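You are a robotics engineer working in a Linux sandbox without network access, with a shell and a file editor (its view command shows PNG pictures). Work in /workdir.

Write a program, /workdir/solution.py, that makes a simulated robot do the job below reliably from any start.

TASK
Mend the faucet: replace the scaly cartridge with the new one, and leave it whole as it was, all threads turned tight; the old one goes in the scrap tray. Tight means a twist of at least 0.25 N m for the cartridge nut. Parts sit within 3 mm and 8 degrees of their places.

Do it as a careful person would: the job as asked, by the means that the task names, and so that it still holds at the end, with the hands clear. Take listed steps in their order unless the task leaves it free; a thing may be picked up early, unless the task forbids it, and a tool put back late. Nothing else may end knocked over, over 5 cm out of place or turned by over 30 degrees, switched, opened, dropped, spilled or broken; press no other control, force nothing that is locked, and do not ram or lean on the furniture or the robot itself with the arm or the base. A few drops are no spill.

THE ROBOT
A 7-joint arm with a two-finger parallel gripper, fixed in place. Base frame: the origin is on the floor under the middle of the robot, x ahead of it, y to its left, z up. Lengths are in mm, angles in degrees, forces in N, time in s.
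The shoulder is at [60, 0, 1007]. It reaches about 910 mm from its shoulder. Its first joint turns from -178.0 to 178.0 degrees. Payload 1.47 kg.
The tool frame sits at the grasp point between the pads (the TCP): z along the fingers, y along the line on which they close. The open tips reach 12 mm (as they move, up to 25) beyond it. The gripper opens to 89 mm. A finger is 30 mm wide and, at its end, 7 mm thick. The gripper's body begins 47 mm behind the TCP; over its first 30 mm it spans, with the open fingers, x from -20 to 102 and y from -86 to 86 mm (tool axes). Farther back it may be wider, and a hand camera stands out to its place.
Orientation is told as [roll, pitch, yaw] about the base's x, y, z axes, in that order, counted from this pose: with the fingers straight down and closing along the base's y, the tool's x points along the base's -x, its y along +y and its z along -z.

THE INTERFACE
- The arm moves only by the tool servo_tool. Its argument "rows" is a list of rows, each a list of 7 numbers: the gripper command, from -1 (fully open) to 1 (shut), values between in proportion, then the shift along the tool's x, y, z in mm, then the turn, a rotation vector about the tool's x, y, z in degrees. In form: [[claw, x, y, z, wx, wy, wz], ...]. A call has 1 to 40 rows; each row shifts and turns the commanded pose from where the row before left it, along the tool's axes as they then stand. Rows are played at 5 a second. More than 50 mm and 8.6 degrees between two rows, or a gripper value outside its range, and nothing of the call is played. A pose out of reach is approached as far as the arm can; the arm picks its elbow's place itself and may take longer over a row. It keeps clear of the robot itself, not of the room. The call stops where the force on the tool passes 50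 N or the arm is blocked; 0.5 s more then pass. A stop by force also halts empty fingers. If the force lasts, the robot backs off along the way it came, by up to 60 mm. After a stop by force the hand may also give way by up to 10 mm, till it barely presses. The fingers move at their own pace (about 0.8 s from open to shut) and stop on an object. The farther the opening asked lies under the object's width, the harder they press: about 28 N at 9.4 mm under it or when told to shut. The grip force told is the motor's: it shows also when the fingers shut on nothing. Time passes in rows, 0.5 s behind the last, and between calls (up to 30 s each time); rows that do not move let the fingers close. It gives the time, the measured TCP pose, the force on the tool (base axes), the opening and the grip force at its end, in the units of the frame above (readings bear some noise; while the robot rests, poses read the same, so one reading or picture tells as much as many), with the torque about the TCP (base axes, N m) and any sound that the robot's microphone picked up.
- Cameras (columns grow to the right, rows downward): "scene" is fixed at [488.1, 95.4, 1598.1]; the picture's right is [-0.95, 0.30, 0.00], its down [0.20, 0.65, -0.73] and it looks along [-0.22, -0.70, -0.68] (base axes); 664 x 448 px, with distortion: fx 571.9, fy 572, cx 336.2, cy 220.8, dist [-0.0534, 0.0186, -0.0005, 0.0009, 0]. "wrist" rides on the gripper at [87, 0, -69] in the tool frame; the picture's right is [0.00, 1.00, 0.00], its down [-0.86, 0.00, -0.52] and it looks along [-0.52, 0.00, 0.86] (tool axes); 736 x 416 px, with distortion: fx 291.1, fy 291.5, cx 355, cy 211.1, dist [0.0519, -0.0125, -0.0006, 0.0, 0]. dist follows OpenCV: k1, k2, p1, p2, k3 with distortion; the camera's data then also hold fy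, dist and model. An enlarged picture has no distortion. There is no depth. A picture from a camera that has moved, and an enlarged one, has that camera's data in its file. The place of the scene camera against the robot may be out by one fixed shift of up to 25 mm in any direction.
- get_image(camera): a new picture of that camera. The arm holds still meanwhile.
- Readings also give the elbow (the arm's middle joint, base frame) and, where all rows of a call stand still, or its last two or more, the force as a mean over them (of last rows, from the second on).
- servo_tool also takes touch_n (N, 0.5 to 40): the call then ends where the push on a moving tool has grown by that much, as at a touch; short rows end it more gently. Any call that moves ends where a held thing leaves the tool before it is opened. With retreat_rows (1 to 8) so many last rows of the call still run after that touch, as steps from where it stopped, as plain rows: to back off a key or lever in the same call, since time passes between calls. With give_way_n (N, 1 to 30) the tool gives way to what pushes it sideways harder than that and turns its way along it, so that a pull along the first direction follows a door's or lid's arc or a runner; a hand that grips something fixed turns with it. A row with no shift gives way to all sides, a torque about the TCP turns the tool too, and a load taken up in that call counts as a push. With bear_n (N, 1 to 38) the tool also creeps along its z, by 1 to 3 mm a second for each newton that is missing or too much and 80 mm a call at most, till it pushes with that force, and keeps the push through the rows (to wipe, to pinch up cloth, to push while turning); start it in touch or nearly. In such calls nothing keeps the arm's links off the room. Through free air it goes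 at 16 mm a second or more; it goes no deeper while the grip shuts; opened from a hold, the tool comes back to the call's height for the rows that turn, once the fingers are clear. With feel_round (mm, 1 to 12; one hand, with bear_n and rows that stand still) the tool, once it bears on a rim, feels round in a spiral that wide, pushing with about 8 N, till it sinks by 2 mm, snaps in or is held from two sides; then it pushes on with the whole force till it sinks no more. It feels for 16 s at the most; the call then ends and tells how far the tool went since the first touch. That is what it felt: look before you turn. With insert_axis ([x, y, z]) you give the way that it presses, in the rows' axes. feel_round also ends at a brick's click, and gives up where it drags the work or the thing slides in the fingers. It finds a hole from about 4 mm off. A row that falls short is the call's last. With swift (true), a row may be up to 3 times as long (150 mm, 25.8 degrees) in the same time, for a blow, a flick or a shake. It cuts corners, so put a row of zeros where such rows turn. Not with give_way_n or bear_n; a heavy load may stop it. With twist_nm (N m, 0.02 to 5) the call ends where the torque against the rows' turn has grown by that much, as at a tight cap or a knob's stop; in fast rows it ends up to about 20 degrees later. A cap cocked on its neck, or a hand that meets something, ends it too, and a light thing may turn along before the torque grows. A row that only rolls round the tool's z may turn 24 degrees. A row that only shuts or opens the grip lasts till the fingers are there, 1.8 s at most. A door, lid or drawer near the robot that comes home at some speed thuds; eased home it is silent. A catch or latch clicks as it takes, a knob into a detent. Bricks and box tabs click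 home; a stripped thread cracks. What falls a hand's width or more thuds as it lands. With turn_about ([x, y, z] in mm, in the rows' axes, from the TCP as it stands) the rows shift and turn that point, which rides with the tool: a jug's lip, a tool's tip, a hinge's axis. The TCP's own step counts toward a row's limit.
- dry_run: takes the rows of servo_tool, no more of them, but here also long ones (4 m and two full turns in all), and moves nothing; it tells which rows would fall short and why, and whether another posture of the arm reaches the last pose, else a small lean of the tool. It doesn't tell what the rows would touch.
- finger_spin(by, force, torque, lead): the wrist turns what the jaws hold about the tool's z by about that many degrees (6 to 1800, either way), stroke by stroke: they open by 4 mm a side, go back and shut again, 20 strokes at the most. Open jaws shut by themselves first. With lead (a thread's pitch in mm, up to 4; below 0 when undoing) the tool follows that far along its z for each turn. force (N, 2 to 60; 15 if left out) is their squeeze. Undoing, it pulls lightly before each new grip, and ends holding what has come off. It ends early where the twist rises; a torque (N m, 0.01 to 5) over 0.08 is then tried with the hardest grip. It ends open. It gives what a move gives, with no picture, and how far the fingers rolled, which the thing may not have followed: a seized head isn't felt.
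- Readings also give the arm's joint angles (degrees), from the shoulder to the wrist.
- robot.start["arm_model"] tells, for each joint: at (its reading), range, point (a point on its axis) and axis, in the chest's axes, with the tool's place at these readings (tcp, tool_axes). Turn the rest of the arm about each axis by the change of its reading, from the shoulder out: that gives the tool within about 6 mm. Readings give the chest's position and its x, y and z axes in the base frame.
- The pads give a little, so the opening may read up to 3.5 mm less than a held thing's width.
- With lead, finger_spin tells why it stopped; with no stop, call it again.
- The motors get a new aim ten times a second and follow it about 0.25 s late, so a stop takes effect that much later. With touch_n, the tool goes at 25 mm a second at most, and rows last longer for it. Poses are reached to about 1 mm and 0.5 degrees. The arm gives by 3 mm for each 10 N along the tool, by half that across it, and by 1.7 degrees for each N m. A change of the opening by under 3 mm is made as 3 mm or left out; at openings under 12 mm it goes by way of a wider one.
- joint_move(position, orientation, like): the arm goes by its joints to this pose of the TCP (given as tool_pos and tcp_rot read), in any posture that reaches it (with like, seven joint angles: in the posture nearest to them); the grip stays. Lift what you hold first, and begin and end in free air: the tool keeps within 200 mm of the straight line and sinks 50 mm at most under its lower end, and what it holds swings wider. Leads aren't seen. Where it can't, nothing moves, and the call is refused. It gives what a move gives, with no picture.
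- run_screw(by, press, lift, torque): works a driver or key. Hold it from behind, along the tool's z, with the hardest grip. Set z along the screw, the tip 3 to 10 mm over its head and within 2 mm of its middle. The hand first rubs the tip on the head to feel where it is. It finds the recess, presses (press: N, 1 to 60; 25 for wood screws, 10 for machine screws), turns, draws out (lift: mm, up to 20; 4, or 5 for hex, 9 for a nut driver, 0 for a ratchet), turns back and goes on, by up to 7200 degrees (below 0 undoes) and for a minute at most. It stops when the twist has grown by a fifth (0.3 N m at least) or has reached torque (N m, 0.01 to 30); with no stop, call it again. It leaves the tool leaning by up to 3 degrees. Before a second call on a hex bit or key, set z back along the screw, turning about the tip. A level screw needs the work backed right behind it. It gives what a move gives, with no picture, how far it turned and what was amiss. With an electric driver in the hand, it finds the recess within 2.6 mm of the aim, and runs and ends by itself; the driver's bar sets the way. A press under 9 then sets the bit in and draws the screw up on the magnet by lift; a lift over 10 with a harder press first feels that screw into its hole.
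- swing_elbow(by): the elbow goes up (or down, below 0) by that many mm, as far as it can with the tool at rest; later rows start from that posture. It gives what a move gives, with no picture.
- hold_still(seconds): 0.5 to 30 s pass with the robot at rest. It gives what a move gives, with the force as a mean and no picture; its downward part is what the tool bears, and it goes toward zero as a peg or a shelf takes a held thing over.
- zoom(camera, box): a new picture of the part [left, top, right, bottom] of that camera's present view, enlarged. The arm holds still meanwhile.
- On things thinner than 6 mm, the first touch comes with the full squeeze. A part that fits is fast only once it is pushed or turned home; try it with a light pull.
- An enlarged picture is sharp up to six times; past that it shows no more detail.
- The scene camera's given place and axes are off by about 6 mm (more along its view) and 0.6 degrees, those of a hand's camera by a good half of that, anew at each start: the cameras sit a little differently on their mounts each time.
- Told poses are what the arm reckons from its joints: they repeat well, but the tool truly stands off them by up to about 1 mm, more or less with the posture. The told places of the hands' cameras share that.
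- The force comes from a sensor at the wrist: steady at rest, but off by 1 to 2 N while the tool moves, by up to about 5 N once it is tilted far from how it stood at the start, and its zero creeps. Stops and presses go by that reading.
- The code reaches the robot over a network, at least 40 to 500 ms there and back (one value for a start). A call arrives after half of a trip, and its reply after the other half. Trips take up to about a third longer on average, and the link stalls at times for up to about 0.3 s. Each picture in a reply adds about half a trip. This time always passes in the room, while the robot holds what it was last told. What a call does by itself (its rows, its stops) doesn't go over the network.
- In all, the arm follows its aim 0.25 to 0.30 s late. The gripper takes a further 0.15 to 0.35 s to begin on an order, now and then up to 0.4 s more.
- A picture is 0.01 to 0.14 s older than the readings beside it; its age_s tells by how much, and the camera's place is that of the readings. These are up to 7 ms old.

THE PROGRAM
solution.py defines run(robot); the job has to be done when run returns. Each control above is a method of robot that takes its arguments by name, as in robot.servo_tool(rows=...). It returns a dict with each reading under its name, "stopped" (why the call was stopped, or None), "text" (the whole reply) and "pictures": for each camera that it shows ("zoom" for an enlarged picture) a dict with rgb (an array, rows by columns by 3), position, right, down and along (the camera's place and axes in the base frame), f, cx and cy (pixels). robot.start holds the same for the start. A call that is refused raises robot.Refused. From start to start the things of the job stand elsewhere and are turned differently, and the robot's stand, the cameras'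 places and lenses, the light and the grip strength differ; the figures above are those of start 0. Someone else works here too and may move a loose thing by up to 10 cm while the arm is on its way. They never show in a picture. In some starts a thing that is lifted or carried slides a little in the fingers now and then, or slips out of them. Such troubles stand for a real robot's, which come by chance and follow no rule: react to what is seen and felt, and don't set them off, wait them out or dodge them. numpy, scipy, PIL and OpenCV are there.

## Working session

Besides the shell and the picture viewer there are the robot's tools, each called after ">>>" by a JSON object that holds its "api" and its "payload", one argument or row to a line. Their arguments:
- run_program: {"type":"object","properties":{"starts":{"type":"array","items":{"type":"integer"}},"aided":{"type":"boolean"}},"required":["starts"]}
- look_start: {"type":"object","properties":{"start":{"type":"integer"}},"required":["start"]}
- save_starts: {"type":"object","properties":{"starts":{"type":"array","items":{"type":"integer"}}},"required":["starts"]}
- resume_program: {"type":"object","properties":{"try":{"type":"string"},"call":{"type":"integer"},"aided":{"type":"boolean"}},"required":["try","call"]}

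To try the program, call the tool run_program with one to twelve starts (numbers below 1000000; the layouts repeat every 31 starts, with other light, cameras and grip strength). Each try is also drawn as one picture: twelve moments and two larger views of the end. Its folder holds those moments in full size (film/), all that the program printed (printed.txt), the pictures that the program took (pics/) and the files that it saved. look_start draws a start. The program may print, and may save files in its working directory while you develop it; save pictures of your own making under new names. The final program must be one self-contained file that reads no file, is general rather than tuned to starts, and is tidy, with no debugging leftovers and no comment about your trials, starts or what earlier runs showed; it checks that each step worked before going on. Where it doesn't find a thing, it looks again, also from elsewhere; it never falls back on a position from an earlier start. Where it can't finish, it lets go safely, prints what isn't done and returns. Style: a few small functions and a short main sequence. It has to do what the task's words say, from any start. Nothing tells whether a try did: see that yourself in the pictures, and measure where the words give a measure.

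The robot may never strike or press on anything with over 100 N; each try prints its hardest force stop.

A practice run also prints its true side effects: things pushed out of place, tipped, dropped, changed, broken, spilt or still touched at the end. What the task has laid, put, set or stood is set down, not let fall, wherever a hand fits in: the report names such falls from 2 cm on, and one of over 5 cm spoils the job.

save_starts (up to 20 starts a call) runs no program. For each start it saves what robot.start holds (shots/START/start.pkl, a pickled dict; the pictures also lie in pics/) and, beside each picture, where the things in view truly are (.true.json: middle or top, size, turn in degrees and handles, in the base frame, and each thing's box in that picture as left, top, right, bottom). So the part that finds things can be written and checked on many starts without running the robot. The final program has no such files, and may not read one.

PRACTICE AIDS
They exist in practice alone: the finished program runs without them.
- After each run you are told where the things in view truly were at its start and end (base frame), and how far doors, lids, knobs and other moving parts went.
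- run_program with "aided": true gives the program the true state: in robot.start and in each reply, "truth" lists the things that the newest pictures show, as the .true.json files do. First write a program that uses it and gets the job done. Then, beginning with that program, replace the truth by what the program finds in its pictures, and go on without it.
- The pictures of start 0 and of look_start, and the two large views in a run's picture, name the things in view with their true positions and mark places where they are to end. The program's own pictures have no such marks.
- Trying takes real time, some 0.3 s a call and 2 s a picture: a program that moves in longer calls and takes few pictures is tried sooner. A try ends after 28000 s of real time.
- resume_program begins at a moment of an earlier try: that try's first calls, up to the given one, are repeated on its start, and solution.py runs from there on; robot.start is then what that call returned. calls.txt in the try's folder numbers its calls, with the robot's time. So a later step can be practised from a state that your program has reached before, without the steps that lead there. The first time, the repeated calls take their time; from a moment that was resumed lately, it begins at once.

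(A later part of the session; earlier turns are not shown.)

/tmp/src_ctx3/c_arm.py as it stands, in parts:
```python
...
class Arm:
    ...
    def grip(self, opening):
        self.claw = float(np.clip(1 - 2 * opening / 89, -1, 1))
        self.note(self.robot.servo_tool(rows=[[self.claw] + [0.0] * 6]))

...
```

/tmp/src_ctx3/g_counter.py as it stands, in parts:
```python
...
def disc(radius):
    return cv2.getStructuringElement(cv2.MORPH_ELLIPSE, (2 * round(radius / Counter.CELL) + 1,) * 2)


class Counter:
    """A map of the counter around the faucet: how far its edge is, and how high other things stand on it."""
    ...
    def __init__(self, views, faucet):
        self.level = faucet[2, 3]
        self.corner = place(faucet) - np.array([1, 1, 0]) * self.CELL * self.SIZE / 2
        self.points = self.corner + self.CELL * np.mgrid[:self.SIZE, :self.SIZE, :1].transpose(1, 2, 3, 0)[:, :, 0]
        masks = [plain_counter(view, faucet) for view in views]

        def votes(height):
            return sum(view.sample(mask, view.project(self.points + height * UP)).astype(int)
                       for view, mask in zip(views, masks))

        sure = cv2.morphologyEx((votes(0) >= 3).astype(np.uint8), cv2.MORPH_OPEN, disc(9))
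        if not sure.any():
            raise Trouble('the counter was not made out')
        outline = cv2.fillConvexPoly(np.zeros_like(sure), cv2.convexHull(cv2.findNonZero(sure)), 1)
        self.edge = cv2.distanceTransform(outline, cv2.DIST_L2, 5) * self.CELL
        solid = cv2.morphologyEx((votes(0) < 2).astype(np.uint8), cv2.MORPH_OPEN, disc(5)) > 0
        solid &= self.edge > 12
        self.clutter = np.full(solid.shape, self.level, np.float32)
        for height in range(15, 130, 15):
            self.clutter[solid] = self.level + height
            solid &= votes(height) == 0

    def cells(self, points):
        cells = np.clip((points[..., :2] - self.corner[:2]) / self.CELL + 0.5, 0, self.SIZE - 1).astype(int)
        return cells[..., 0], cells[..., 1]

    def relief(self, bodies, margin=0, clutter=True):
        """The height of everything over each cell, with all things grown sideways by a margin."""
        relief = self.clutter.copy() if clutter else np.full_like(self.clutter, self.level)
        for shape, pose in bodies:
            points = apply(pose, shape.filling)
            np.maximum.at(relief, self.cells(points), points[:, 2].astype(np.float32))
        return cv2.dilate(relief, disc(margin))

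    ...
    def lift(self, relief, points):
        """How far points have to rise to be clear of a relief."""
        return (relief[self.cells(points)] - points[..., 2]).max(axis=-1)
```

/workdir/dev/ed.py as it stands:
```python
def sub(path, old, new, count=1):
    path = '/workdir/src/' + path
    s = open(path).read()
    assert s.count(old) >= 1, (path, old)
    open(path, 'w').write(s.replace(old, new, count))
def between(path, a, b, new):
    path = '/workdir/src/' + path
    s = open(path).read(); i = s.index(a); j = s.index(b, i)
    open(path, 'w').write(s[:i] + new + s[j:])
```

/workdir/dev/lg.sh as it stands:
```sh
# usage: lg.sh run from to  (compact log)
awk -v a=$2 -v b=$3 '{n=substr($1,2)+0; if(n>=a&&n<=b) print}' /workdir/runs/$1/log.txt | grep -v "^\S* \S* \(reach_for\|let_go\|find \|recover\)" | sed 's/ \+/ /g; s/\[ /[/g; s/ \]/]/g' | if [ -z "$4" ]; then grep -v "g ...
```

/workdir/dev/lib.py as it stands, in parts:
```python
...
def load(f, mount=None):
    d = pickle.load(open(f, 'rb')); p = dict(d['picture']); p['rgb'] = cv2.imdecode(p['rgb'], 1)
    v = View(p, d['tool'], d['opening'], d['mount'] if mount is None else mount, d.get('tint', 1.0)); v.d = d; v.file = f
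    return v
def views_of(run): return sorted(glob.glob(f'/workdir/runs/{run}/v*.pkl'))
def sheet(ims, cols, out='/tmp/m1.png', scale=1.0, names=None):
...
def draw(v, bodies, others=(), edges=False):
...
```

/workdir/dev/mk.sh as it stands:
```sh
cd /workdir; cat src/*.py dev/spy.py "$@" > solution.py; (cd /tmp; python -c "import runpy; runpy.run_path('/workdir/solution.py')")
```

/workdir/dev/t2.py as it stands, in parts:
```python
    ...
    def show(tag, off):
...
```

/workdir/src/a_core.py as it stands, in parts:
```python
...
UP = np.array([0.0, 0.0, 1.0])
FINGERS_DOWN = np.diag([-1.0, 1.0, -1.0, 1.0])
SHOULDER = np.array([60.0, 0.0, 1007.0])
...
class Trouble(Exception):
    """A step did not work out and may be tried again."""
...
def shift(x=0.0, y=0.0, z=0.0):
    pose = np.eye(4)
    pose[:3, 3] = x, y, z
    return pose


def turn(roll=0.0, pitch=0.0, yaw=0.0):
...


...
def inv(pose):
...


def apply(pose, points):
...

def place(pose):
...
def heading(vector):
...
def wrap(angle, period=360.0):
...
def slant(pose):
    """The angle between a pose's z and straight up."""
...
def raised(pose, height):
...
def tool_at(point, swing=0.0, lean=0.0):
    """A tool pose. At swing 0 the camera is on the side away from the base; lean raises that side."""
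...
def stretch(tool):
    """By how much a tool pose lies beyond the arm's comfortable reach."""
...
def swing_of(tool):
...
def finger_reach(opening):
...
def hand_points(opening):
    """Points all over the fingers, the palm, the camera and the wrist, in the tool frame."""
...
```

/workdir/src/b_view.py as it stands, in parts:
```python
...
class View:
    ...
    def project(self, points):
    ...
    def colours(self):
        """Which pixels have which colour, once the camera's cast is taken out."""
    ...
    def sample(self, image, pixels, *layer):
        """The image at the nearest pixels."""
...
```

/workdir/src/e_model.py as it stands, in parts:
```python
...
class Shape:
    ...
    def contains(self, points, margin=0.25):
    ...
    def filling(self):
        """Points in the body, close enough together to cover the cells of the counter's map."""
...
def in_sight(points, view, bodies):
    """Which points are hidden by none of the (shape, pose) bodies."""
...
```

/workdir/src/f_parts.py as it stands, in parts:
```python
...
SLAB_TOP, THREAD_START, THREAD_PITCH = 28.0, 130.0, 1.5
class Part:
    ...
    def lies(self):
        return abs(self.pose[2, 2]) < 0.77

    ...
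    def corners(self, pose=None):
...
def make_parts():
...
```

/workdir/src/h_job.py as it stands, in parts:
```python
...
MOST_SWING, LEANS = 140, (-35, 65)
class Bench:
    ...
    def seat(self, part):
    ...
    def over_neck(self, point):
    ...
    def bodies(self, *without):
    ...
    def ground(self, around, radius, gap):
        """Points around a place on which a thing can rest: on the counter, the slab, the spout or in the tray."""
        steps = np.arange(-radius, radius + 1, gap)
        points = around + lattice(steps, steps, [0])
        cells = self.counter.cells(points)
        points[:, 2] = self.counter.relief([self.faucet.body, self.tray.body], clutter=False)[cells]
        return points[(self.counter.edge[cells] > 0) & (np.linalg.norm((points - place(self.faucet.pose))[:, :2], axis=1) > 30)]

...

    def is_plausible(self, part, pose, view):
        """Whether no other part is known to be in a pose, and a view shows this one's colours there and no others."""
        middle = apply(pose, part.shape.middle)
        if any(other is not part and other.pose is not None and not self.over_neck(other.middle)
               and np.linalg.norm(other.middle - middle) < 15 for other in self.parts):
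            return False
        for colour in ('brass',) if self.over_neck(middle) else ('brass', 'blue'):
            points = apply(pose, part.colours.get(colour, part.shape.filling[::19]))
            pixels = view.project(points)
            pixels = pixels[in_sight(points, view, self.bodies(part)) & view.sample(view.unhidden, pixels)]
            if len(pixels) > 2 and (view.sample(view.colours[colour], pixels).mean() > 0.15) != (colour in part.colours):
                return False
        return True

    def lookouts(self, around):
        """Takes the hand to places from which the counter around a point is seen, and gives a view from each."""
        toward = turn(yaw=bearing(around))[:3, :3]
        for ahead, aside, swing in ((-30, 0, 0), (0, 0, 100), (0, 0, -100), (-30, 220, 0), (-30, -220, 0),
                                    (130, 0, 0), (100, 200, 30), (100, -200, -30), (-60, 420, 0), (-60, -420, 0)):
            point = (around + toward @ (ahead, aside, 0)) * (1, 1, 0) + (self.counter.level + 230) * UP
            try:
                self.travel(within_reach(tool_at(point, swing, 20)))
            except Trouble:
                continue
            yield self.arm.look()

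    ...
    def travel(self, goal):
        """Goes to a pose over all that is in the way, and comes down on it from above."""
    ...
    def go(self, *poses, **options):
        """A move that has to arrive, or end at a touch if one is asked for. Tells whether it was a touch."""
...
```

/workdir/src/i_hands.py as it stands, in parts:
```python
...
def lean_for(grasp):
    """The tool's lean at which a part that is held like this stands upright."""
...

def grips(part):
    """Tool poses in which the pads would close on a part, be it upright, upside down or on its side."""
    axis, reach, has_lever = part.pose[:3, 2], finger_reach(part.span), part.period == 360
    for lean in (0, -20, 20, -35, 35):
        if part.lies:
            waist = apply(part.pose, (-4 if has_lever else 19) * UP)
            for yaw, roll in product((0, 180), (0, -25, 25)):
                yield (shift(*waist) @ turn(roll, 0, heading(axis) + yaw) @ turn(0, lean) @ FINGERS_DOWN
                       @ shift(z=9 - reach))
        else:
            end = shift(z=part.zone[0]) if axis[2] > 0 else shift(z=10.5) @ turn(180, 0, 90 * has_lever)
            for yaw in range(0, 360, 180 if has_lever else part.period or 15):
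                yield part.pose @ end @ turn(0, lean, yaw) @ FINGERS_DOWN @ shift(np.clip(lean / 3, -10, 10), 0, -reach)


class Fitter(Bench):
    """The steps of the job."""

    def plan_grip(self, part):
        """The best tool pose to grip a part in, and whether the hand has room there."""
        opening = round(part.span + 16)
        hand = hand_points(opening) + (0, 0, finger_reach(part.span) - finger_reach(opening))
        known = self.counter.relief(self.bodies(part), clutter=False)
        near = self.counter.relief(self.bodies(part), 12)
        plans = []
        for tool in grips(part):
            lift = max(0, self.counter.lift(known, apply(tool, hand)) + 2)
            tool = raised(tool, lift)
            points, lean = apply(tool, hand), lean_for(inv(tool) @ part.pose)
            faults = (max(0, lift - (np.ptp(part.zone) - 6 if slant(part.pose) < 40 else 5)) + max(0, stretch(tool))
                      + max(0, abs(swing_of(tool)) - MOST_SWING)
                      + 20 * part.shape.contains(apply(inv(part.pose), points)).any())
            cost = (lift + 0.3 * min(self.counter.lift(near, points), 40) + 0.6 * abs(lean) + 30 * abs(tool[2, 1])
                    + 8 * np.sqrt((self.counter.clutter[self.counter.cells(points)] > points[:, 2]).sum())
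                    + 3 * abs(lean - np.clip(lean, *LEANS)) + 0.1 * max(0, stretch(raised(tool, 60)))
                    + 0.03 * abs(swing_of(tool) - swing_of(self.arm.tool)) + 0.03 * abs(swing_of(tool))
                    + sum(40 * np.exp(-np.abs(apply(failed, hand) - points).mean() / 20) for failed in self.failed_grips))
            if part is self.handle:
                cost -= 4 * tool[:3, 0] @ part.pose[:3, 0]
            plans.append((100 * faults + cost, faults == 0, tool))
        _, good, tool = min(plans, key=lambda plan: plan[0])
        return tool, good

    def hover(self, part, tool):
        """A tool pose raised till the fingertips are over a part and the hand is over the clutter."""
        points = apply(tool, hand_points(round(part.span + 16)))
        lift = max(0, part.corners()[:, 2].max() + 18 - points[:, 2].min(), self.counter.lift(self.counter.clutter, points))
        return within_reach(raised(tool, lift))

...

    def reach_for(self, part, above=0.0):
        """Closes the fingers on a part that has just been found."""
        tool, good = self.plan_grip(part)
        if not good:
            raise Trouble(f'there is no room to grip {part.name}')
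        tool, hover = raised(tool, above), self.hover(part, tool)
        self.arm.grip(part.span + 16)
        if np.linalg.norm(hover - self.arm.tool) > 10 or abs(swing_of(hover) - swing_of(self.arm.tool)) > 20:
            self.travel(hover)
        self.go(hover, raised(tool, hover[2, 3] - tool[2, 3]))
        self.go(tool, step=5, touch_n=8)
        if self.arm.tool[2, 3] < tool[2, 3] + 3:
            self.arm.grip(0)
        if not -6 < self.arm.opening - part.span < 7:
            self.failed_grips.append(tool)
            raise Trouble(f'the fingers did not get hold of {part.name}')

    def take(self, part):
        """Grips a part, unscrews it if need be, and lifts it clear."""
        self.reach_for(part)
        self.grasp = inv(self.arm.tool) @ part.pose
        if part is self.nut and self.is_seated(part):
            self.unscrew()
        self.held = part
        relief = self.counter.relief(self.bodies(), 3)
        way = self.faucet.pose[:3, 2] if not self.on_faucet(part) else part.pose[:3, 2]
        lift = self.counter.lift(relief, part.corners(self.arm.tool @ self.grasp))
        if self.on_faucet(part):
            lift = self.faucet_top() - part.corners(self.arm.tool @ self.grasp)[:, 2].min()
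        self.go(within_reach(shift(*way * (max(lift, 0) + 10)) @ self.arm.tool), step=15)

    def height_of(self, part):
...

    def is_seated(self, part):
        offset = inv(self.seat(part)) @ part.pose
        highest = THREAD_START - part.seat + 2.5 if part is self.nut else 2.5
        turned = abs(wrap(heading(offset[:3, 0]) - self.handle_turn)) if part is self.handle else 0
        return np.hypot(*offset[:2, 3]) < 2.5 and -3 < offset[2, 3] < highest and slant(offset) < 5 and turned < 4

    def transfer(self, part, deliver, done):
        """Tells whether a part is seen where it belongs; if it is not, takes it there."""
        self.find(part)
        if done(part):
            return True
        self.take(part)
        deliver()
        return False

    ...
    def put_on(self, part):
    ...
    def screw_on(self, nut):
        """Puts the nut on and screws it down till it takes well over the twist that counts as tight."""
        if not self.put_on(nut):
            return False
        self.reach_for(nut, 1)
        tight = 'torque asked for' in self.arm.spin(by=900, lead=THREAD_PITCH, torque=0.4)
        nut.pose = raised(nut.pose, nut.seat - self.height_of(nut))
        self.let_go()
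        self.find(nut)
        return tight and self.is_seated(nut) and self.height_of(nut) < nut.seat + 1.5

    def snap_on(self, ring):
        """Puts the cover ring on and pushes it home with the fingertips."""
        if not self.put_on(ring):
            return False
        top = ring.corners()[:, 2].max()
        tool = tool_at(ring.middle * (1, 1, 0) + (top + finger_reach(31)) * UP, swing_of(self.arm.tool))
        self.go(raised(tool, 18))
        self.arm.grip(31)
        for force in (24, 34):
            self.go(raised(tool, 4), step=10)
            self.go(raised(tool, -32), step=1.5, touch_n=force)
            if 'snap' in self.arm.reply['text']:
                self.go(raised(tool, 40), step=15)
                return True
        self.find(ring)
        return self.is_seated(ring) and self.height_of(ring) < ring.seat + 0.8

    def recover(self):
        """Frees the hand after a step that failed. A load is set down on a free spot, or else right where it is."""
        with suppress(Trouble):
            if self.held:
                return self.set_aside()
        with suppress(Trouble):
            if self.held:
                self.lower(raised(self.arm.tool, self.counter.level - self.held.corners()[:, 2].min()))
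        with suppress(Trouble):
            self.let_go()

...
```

```bash
cd /workdir && cat > dev/show.py <<'EOF'
# usage: show.py run n1 n2 ... ; draws measured part if there is one
exec(open('/workdir/dev/lib.py').read())
P={p.name:p for p in make_parts()}
ims=[];names=[]
run=sys.argv[1]
for n in sys.argv[2:]:
    if '/' in n: run,n=n.split('/')
    v=load(f'/workdir/runs/{run}/v{int(n):03d}.pkl'); f=f'/workdir/runs/{run}/m{int(n):03d}.pkl'
    b=[]
    if os.path.exists(f):
        m=pickle.load(open(f,'rb'))
        if m['out']: b=[(P[m['part']].shape,m['pose'])]
    ims.append(draw(v,b)); names.append(f'{run} {n}')
sheet(ims,2 if len(ims)<5 else 3,scale=0.8 if len(ims)<5 else 0.6,names=names)
EOF
ls runs/026_start26/v*.pkl | sed 's/.*\/v//; s/.pkl//' | tr '\n' ' '; python dev/show.py 026_start22 159 026_start8/199 026_start8/291 026_start26/189 191 250
```

```text
003 004 006 007 009 010 012 013 015 016 018 019 021 022 024 025 027 028 030 031 033 034 037 038 039 040 043 046 047 053 055 062 065 066 072 074 081 084 085 094 096 103 106 107 114 124 125 126 127 130 133 139 141 142 149 150 153 159 169 170 171 174 180 190 191 192 193 196 198 199 200 201 202 204 205 206 207 208 210 211 212 213 215 216 217 219 220 221 222 223 225 226 227 228 229 231 232 233 234 235 237 238 239 240 241 244 245 246 249 250 251 252 253 256 258 259 260 261 262 264 265 266 267 269 270 271 273 274 275 276 277 279 280 281 282 284 285 286 287 288 290 291 292 293 294 296 297 298 299 300 303 304 305 306 Traceback (most recent call last):
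  File "/workdir/dev/show.py", line 8, in <module>
    v=load(f'/workdir/runs/{run}/v{int(n):03d}.pkl'); f=f'/workdir/runs/{run}/m{int(n):03d}.pkl'
  File "<string>", line 7, in load
FileNotFoundError: [Errno 2] No such file or directory: '/workdir/runs/026_start26/v189.pkl'
```

View /tmp/m1.png

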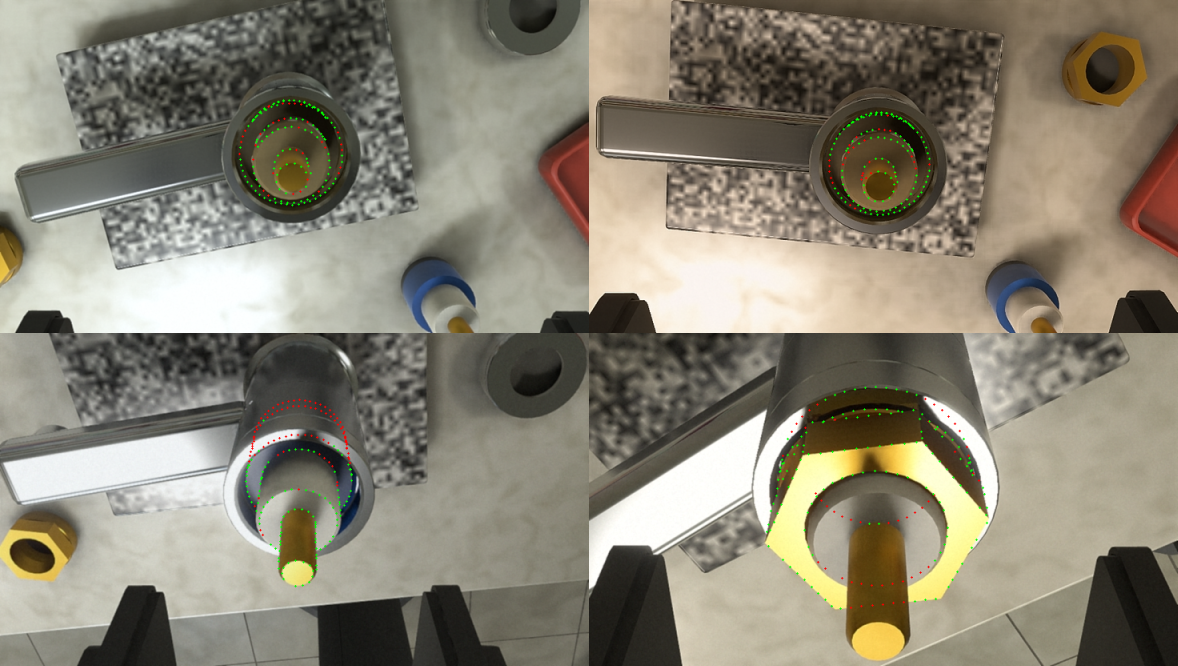

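```bash
cd /workdir && python dev/show.py 026_start22 159 026_start8/199 026_start8/291 026_start26/190 191 250
```

```text
(no output)
```

View /tmp/m1.png

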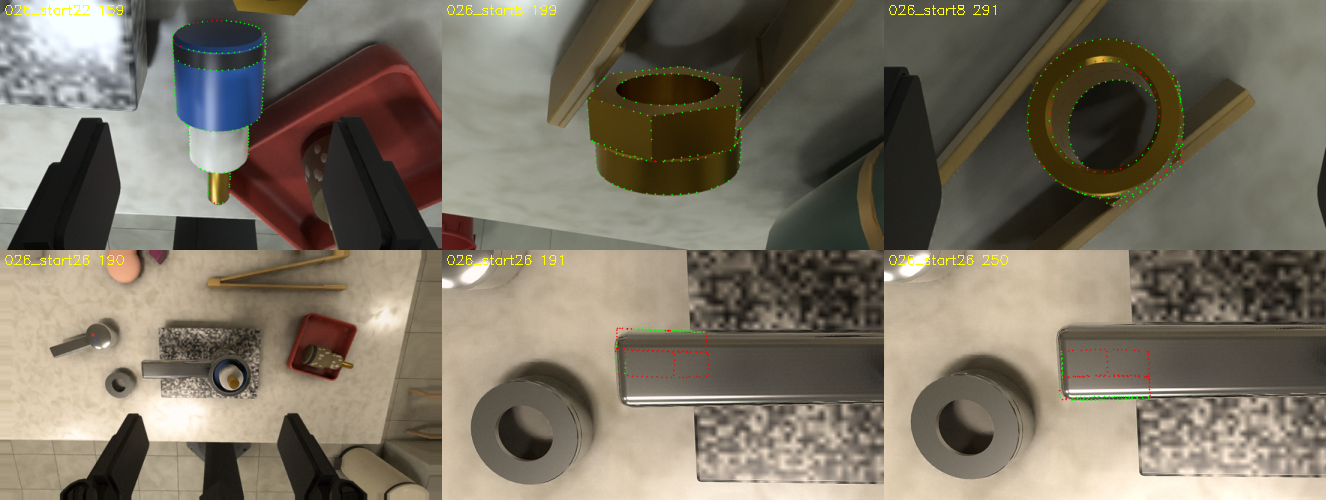

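```bash
cd /workdir && cat > /tmp/a.py <<'EOF'
exec(open('/workdir/dev/lib.py').read())
ims=[];names=[]
c=pickle.load(open('/workdir/runs/026_start26/counter.pkl','rb'))
p=np.array([492,-621,830.])
cell=((p[:2]-c['corner'][:2])/3).astype(int); print('edge',c['edge'][tuple(cell)], c['clutter'][tuple(cell)])
for f in views_of('026_start26'):
    n=int(f[-7:-4]); 
    if n<190 or n>248: continue
    v=load(f)
    if v.d['point'] is not None: continue
    im=v.rgb.copy(); cv2.circle(im,tuple(v.project(p).astype(int).tolist()),22,(0,255,0),1); ims.append(im); names.append(n)
sheet(ims,3,scale=0.6,names=names)
EOF
python /tmp/a.py
```

```text
edge 0.0 820.1618
```

View /tmp/m1.png

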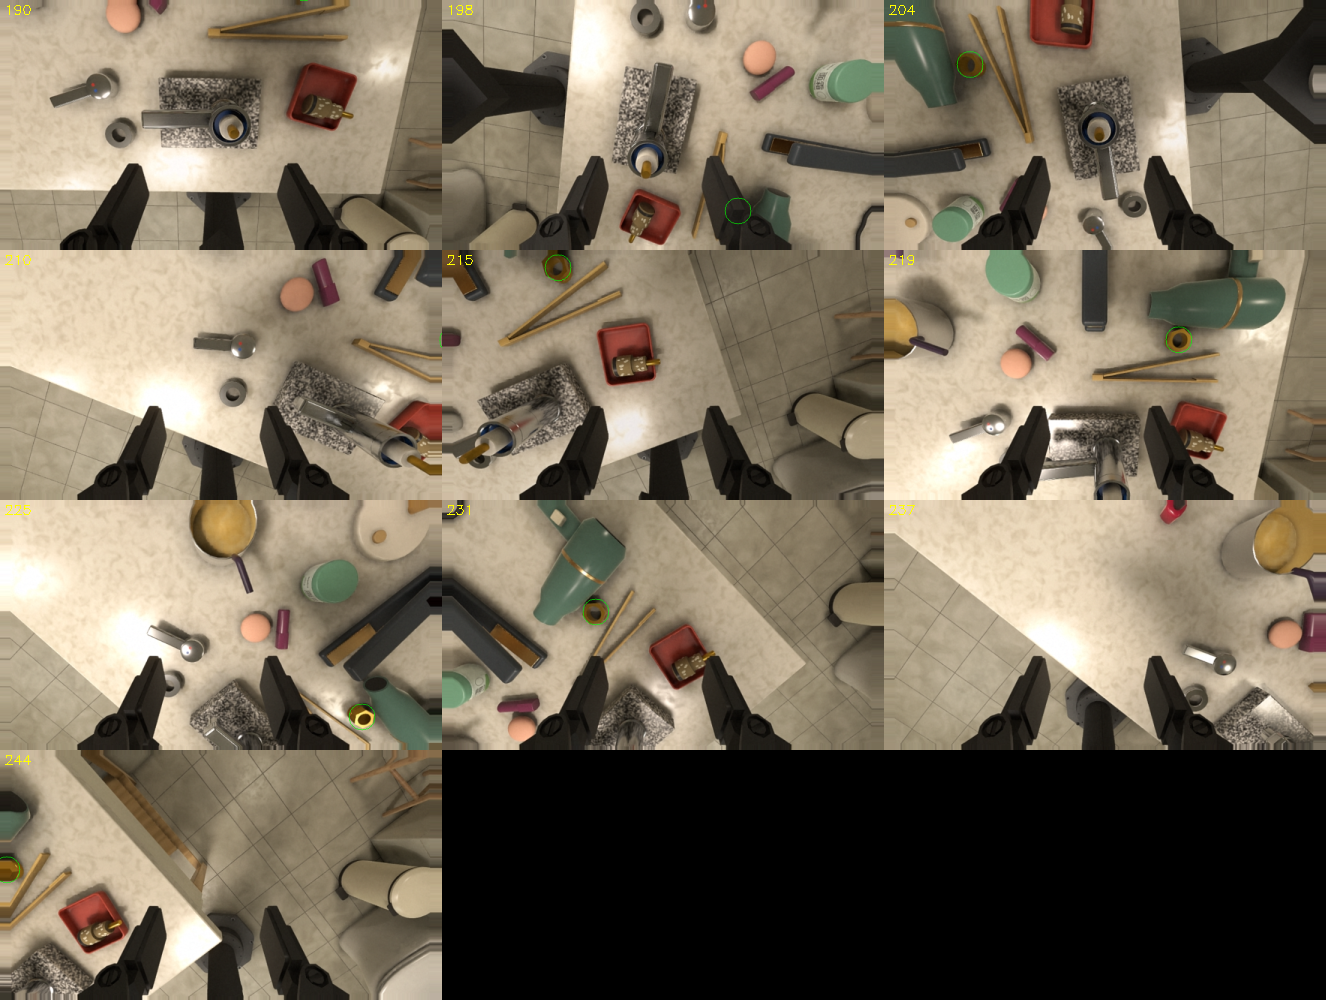

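```bash
cd /workdir && sh dev/lg.sh 026_start8 199 234 all | cut -c1-150; cat > dev/bench.py <<'EOF'
exec(open('/workdir/dev/lib.py').read())
def bench(run,n):
    m=pickle.load(open(f'/workdir/runs/{run}/m{n:03d}.pkl','rb')); v=load(f'/workdir/runs/{run}/v{n:03d}.pkl')
    class A: pass
    arm=A(); arm.tool=v.tool; arm.opening=v.opening
    b=Fitter(arm)
    for p in (*b.parts,b.faucet,b.tray): p.pose=m['parts'][p.name]
    part=[p for p in b.parts if p.name==m['part']][0]; part.pose=m['pose']
    b.counter=Counter.__new__(Counter); vars(b.counter).update(pickle.load(open(f'/workdir/runs/{run}/counter.pkl','rb')))
    return b,part,v
EOF
cat > /tmp/a.py <<'EOF'
exec(open('/workdir/dev/bench.py').read())
b,part,v=bench('026_start22',159)
opening = round(part.span + 16)
hand = hand_points(opening) + (0, 0, finger_reach(part.span) - finger_reach(opening))
for t in (b.faucet,b.tray,b.old,b.nut):
    known=b.counter.relief([t.body],clutter=False)
    print(t.name,[round(b.counter.lift(known,apply(tool,hand))) for tool in grips(part)])
print([round(swing_of(tool)) for tool in grips(part)])
EOF
python /tmp/a.py
```

```text
[199 t458] measure -> the cartridge nut v199 True first 0.90 best 0.90 n1 [-175.5 -154.5 22.3] slant 128.4 yaw 149 | err [0.1 0.9 0.] true slant 129
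[199 t458] take the cartridge nut
[201 t461] go -> 2 [-161.1 -147.7 87.9] sw 133 err [0.3 0.4 -0.1 -0.1 0.1 -0.2] F [0.5, 0.6, 0.2] w 53.6 
[202 t464] go -> 1 [-162. -151.1 42.3] sw 132 err [-8.5 3. -8.8 -0.7 -0.4 0.7] F [0.0, 1.3, 1.7] w 53.6 TOUCH 
[202 t464] TROUBLE in reach_for: the fingers did not get hold of the cartridge nut
[204 t468] go -> 2 [-143.9 -142. 69.5] sw 131 err [0.2 0.6 0.2 -0. 0. 0.] F [0.5, 0.6, -0.2] w 67.7 
[205 t470] go -> 3 [-161.4 -147.1 88.1] sw 133 err [0.2 -0.3 -0.3 0.1 0.1 0.1] F [0.3, 0.7, -0.2] w 67.7 
[207 t471] measure -> the cartridge nut v207 True first 0.89 best 0.89 n1 [-175.4 -154.5 22.2] slant 128.1 yaw 149 | err [0.2 0.9 -0.1] true slant 128
[207 t471] take the cartridge nut
[209 t474] go -> 2 [-161.4 -147.2 88.1] sw 133 err [0.1 -0.3 -0.3 0.1 0.1 0.1] F [0.3, 0.7, 0.0] w 53.6 
[210 t477] go -> 1 [-162.2 -150.3 42.3] sw 133 err [-8.5 2.1 -8.8 -0.9 -0.6 0.3] F [-0.2, 1.1, 1.8] w 54.0 TOUCH 
[210 t477] TROUBLE in reach_for: the fingers did not get hold of the cartridge nut
[212 t480] go -> 2 [-143.2 -141. 70.] sw 132 err [0.5 0.4 -0.5 -0.1 -0. 0.] F [0.4, 0.6, -0.5] w 67.7 
[213 t482] go -> 3 [-161.7 -147.2 87.4] sw 133 err [0.2 -0.4 0.5 0.1 0.1 -0.1] F [0.5, 0.5, -0.2] w 67.7 
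[215 t483] measure -> the cartridge nut v215 True first 0.88 best 0.88 n1 [-175. -154.4 22.4] slant 127.9 yaw 150 | err [0.4 1.3 0.1] true slant 128
[215 t483] take the cartridge nut
[217 t486] go -> 2 [-161.8 -147.3 87.7] sw 133 err [-0.3 -0.4 0.7 0.3 0.1 0.2] F [0.3, 0.5, 0.0] w 53.6 
[218 t489] go -> 1 [-160.4 -150.2 42.4] sw 133 err [-7.6 2.8 -9.6 -1. -0.4 0.4] F [-0.1, 0.9, 1.7] w 54.0 TOUCH 
[218 t489] TROUBLE in reach_for: the fingers did not get hold of the cartridge nut
[220 t492] go -> 2 [-142.4 -139.8 70.] sw 132 err [0.3 -0.3 -0.7 0.1 -0.1 0.1] F [0.6, 0.5, -0.1] w 68.0 
[222 t504] go -> 25 [-160.9 -147.9 87.9] sw -47 err [-0. -0.5 0.2 -0.2 -0.1 -0.] F [0.4, 0.5, 0.1] w 68.0 
[224 t505] measure -> the cartridge nut v224 True first 0.81 best 0.81 n1 [-174.9 -154.7 22.6] slant 128.2 yaw 150 | err [-0.3 1.1 0.3] true slant 128
[224 t505] take the cartridge nut
[226 t508] go -> 2 [-161.2 -147.5 88.5] sw -46 err [0.2 0.1 -0.2 -0. -0.1 -0.1] F [0.6, 0.8, 0.1] w 54.0 
[227 t511] go -> 1 [-160.7 -150.4 42.6] sw -46 err [7.9 -2.8 -9.6 0.8 0.3 0.2] F [-0.3, 1.3, 1.6] w 54.0 TOUCH 
[227 t511] TROUBLE in reach_for: the fingers did not get hold of the cartridge nut
[229 t514] go -> 2 [-143.4 -140.1 70.6] sw -47 err [0.5 0.7 -0.4 0. 0.1 -0.] F [0.2, 0.7, 0.5] w 68.0 
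[231 t526] go -> 25 [-160.4 -146.9 86.9] sw 134 err [1.5 -0.2 0.6 0.5 0.3 -0.] F [0.4, 0.4, 0.2] w 68.0 
[233 t527] measure -> the cartridge nut v233 True first 0.89 best 0.89 n1 [-174.5 -154.6 22.2] slant 128.2 yaw 151 | err [-0.1 1.5 -0.1] true slant 12
[233 t527] take the cartridge nut
the faucet [16, 2, 43, 16, 43, 2, 42, 5, 93, 20, 26, 7, 20, 7, 26, 42, 93, 5, 66, 8, 102, 23, 28, 9, 23, 9, 28, 66, 102, 8]
the scrap tray [10, 17, 1, 10, 1, 17, 5, 17, 5, 9, 5, 16, 9, 16, 5, 5, 5, 17, 2, 13, 7, 7, 7, 18, 7, 18, 7, 2, 7, 13]
the old cartridge [-12, 1, 1, -12, 1, 1, -8, 5, 5, -5, 5, 26, -5, 26, 5, -8, 5, 5, -5, 7, 7, 20, 7, 54, 20, 54, 7, -5, 7, 7]
the cartridge nut [-12, 1, 1, -12, 1, 1, -8, 5, 5, -8, 5, 5, -8, 5, 5, -8, 5, 5, -5, 7, 7, -5, 7, 7, -5, 7, 7, -5, 7, 7]
[4, 5, 4, -176, -176, -175, 4, 14, -5, -176, -167, 176, 4, -4, 13, -176, 175, -166, 4, 21, -13, -176, -160, 169, 4, -11, 20, -176, 167, -159]
```

```bash
cd /workdir && python - <<'EOF'
exec(open('/workdir/dev/ed.py').read())
sub('g_counter.py','''        solid = cv2.morphologyEx((votes(0) < 2).astype(np.uint8), cv2.MORPH_OPEN, disc(5)) > 0
        solid &= self.edge > 12
''','''        # Behind the faucet the counter is taken to go on out of sight, with things standing on it.
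        self.area = (self.edge > 12) | (np.linalg.norm(self.points - SHOULDER, axis=2)
                                        > np.linalg.norm(place(faucet) - SHOULDER) + 60)
        solid = self.area & (cv2.morphologyEx((votes(0) < 2).astype(np.uint8), cv2.MORPH_OPEN, disc(5)) > 0)
''')
sub('h_job.py','''(self.counter.edge[cells] > 0) & (np.linalg.norm''','''self.counter.area[cells] & (np.linalg.norm''')
between('h_job.py','    def is_plausible','    def lookouts','''    def is_plausible(self, part, pose, view):
        """Whether a pose is not another part's, is in plain sight, and shows this part's colours and no others."""
        def shown(points):
            points = apply(pose, points)
            pixels = view.project(points)
            return pixels[in_sight(points, view, self.bodies(part)) & view.sample(view.unhidden, pixels)]

        middle, body = apply(pose, part.shape.middle), part.shape.filling[::19]
        loose = not self.over_neck(middle) and part is not self.held
        if loose and (len(shown(body)) < 0.4 * len(body) or any(
                np.linalg.norm(other.middle - middle) < 15 for other in self.parts if other is not part and other.pose is not None)):
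            return False
        for colour in ('brass', 'blue') if loose else ('brass',):
            pixels = shown(part.colours.get(colour, body))
            if len(pixels) > 2 and (view.sample(view.colours[colour], pixels).mean() > 0.15) != (colour in part.colours):
                return False
        return True

''')
between('i_hands.py','def grips(part)','class Fitter','''def grips(part):
    """Tool poses in which the pads would close on a part in any attitude, each with how much higher it may be."""
    axis, reach, has_lever = part.pose[:3, 2], finger_reach(part.span), part.period == 360
    for lean in (0, -20, 20, -35, 35):
        if 12 < slant(part.pose) < 168:
            for waist, yaw, roll in product((-4, 8) if has_lever else (19, 9), (0, 180), (0, -25, 25)):
                yield (shift(*apply(part.pose, waist * UP)) @ turn(roll, 0, heading(axis) + yaw) @ turn(0, lean)
                       @ FINGERS_DOWN @ shift(z=9 - reach)), 6
        if not part.lies:
            end = shift(z=part.zone[0]) if axis[2] > 0 else shift(z=10.5) @ turn(180, 0, 90 * has_lever)
            for yaw in range(0, 360, 180 if has_lever else part.period or 15):
                yield (part.pose @ end @ turn(0, lean, yaw) @ FINGERS_DOWN
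                       @ shift(np.clip(lean / 3, -10, 10), 0, -reach)), np.ptp(part.zone) - 6 if axis[2] > 0 else 5


def likeness(tool, other):
    """Near 1 for two tool poses that put the fingers in the same places, near 0 for others."""
    gap = np.linalg.norm(place(tool) - place(other)) + 30 * np.linalg.norm(tool[:3, 2] - other[:3, 2])
    return np.exp(-(gap + 30 * np.linalg.norm(np.cross(tool[:3, 1], other[:3, 1]))) / 12)


''')
between('i_hands.py','    def plan_grip','    def hover','''    def plan_grip(self, part):
        """The best tool pose to grip a part in, the opening to come down with, and whether the hand has room there."""
        known = self.counter.relief(self.bodies(part), clutter=False)
        near = self.counter.relief(self.bodies(part), 12)
        plans = []
        for (tool, slack), play in product(grips(part), (16, 8)):
            opening = round(part.span + play)
            hand = hand_points(opening) + (0, 0, finger_reach(part.span) - finger_reach(opening))
            lift = max(0, self.counter.lift(known, apply(tool, hand)) + 2)
            tool = raised(tool, lift)
            points, lean = apply(tool, hand), lean_for(inv(tool) @ part.pose)
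            faults = (max(0, lift - slack) + max(0, stretch(tool)) + max(0, abs(swing_of(tool)) - MOST_SWING)
                      + 20 * part.shape.contains(apply(inv(part.pose), points)).any())
            cost = (lift - play + 0.3 * min(self.counter.lift(near, points), 40) + 0.6 * abs(lean) + 30 * abs(tool[2, 1])
                    + 4 * np.sqrt((self.counter.clutter[self.counter.cells(points)] > points[:, 2]).sum())
                    + 3 * abs(lean - np.clip(lean, *LEANS)) + 0.1 * max(0, stretch(raised(tool, 60)))
                    + 0.03 * abs(swing_of(tool) - swing_of(self.arm.tool)) + 0.03 * abs(swing_of(tool))
                    + 2 * max(0, -apply(inv(part.pose) @ tool, hand)[:, 2].min())
                    + 200 * sum(likeness(tool, failed) for failed in self.failed_grips))
            if part is self.handle:
                cost -= 4 * tool[:3, 0] @ part.pose[:3, 0]
            plans.append((100 * faults + cost, tool, opening, faults < 2))
        return min(plans, key=lambda plan: plan[0])[1:]

''')
between('i_hands.py','    def reach_for','    def take(self','''    def reach_for(self, part, above=0.0):
        """Closes the fingers on a part that has just been found."""
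        tool, opening, has_room = self.plan_grip(part)
        if not has_room:
            raise Trouble(f'there is no room to grip {part.name}')
        tool, hover = raised(tool, above), self.hover(part, tool)
        self.arm.grip(opening)
        if np.linalg.norm(hover - self.arm.tool) > 10 or abs(swing_of(hover) - swing_of(self.arm.tool)) > 20:
            self.travel(hover)
        self.go(hover, raised(tool, hover[2, 3] - tool[2, 3]))
        self.go(tool, step=5, touch_n=8)
        is_down = self.arm.tool[2, 3] < tool[2, 3] + 9
        if is_down:
            self.arm.grip(0)
        if not (is_down and -6 < self.arm.opening - part.span < 7):
            self.failed_grips.append(tool)
            raise Trouble(f'the fingers did not get hold of {part.name}')

''')
between('i_hands.py','    def is_seated','    def transfer','''    def is_seated(self, part):
        offset = inv(self.seat(part)) @ part.pose
        highest = 4.5 + (THREAD_START - part.seat if part is self.nut else 0)
        turned = abs(wrap(heading(offset[:3, 0]) - self.handle_turn)) if part is self.handle else 0
        return np.hypot(*offset[:2, 3]) < 2.8 and -4 < offset[2, 3] < highest and slant(offset) < 6 and turned < 4

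''')
sub('i_hands.py','self.height_of(nut) < nut.seat + 1.5','self.height_of(nut) < nut.seat + 3')
between('i_hands.py','    def snap_on','    def recover','''    def snap_on(self, ring):
        """Puts the cover ring on and pushes it home with the fingertips: till it snaps in, or three times firmly."""
        for force in (24, 30, 36):
            if not self.put_on(ring):
                return False
            top = ring.corners()[:, 2].max()
            tool = tool_at(ring.middle * (1, 1, 0) + (top + finger_reach(31)) * UP, swing_of(self.arm.tool))
            self.go(raised(tool, 18))
            self.arm.grip(31)
            self.go(raised(tool, 4), step=10)
            self.go(raised(tool, -32), step=1.5, touch_n=force)
            snapped = 'snap' in self.arm.reply['text']
            self.go(raised(tool, 40), step=15)
            if snapped:
                return True
        return self.put_on(ring)

''')
EOF
cat > /tmp/a.py <<'EOF'
exec(open('/workdir/dev/bench.py').read())
import time
for run,n in [('026_start22',159),('026_start8',199),('026_start8',291),('026_start8',87),('026_start26',130),('026_start21',225),('026_start21',242)]:
    b,part,v=bench(run,n); t=time.time()
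    tool,opening,ok=b.plan_grip(part)
    print(run,n,part.name,ok,opening,'lean %.0f'%lean_for(inv(tool)@part.pose),'tilt %.0f'%(180-slant(tool)),'sw %.0f'%swing_of(tool),'tip',apply(inv(part.pose)@tool,finger_reach(part.span)*UP),'%.2f s'%(time.time()-t))
EOF
python /tmp/a.py
```

```text
026_start22 159 the new cartridge True 43 lean -83 tilt 25 sw 5 tip [-3.95 -1.06 18.8 ] 0.21 s
026_start8 199 the cartridge nut True 54 lean 93 tilt 35 sw 133 tip [-2.66 -7.52 18.74] 0.14 s
026_start8 291 the cartridge nut True 54 lean 245 tilt 35 sw 11 tip [-7.31 -3.56 12.85] 0.20 s
026_start8 87 the handle True 60 lean -55 tilt 35 sw 16 tip [ 1.64  7.19 -9.15] 0.14 s
026_start26 130 the old cartridge True 51 lean 85 tilt 25 sw -88 tip [-3.8  -2.87 18.74] 0.10 s
026_start21 225 the cover ring True 65 lean 0 tilt 0 sw 82 tip [0. 0. 2.] 0.19 s
026_start21 242 the cover ring True 65 lean 0 tilt 1 sw 55 tip [ 0. -0.  2.] 0.19 s
```

```bash
cd /workdir && python - <<'EOF'
exec(open('/workdir/dev/ed.py').read())
between('i_hands.py','def grips(part)','def likeness','''def grips(part):
    """Tool poses in which the pads would close on a part in any attitude.

    Each comes with how much higher it may be taken, and with a handicap if it doesn't help to set the part upright.
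    """
    axis, reach, has_lever = part.pose[:3, 2], finger_reach(part.span), part.period == 360
    waists = [(9, 15)] * (40 < slant(part.pose) < 168) + [(-4 if has_lever else 19, 0)] * part.lies
    for lean in (0, -20, 20, -35, 35):
        for (waist, handicap), yaw, roll in product(waists, (0, 180), (0, -25, 25)):
            across = shift(*apply(part.pose, waist * UP)) @ turn(roll, 0, heading(axis) + yaw)
            yield across @ turn(0, lean) @ FINGERS_DOWN @ shift(z=9 - reach), 6, handicap
        if not part.lies:
            end = shift(z=part.zone[0]) if axis[2] > 0 else shift(z=10.5) @ turn(180, 0, 90 * has_lever)
            for yaw in range(0, 360, 180 if has_lever else part.period or 15):
                along = part.pose @ end @ turn(0, lean, yaw) @ FINGERS_DOWN
                yield along @ shift(np.clip(lean / 3, -10, 10), 0, -reach), np.ptp(part.zone) - 6 if axis[2] > 0 else 5, 0


''')
sub('i_hands.py','for (tool, slack), play in','for (tool, slack, handicap), play in')
sub('i_hands.py','''                    + 2 * max(0, -apply(inv(part.pose) @ tool, hand)[:, 2].min())
                    + 200''','''                    + handicap + 200''')
sub('f_parts.py','return abs(self.pose[2, 2]) < 0.77','return bool(abs(self.pose[2, 2]) < 0.77)')
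sub('i_hands.py','[(9, 15)] * (40 < slant(part.pose) < 168)','[(9, 15)] * bool(40 < slant(part.pose) < 168)')
EOF
python /tmp/a.py; sh dev/mk.sh
```

```text
026_start22 159 the new cartridge True 43 lean -83 tilt 25 sw 5 tip [-3.95 -1.06 18.8 ] 0.21 s
026_start8 199 the cartridge nut True 54 lean 93 tilt 35 sw 133 tip [-2.66 -7.52 18.74] 0.14 s
026_start8 291 the cartridge nut True 54 lean 230 tilt 20 sw 11 tip [-6.17 -3.   14.83] 0.13 s
026_start8 87 the handle True 60 lean -55 tilt 35 sw 16 tip [ 1.64  7.19 -9.15] 0.14 s
026_start26 130 the old cartridge True 51 lean 85 tilt 25 sw -88 tip [-3.8  -2.87 18.74] 0.10 s
026_start21 225 the cover ring True 65 lean 0 tilt 0 sw 82 tip [0. 0. 2.] 0.18 s
026_start21 242 the cover ring True 65 lean 0 tilt 1 sw 55 tip [ 0. -0.  2.] 0.18 s
```

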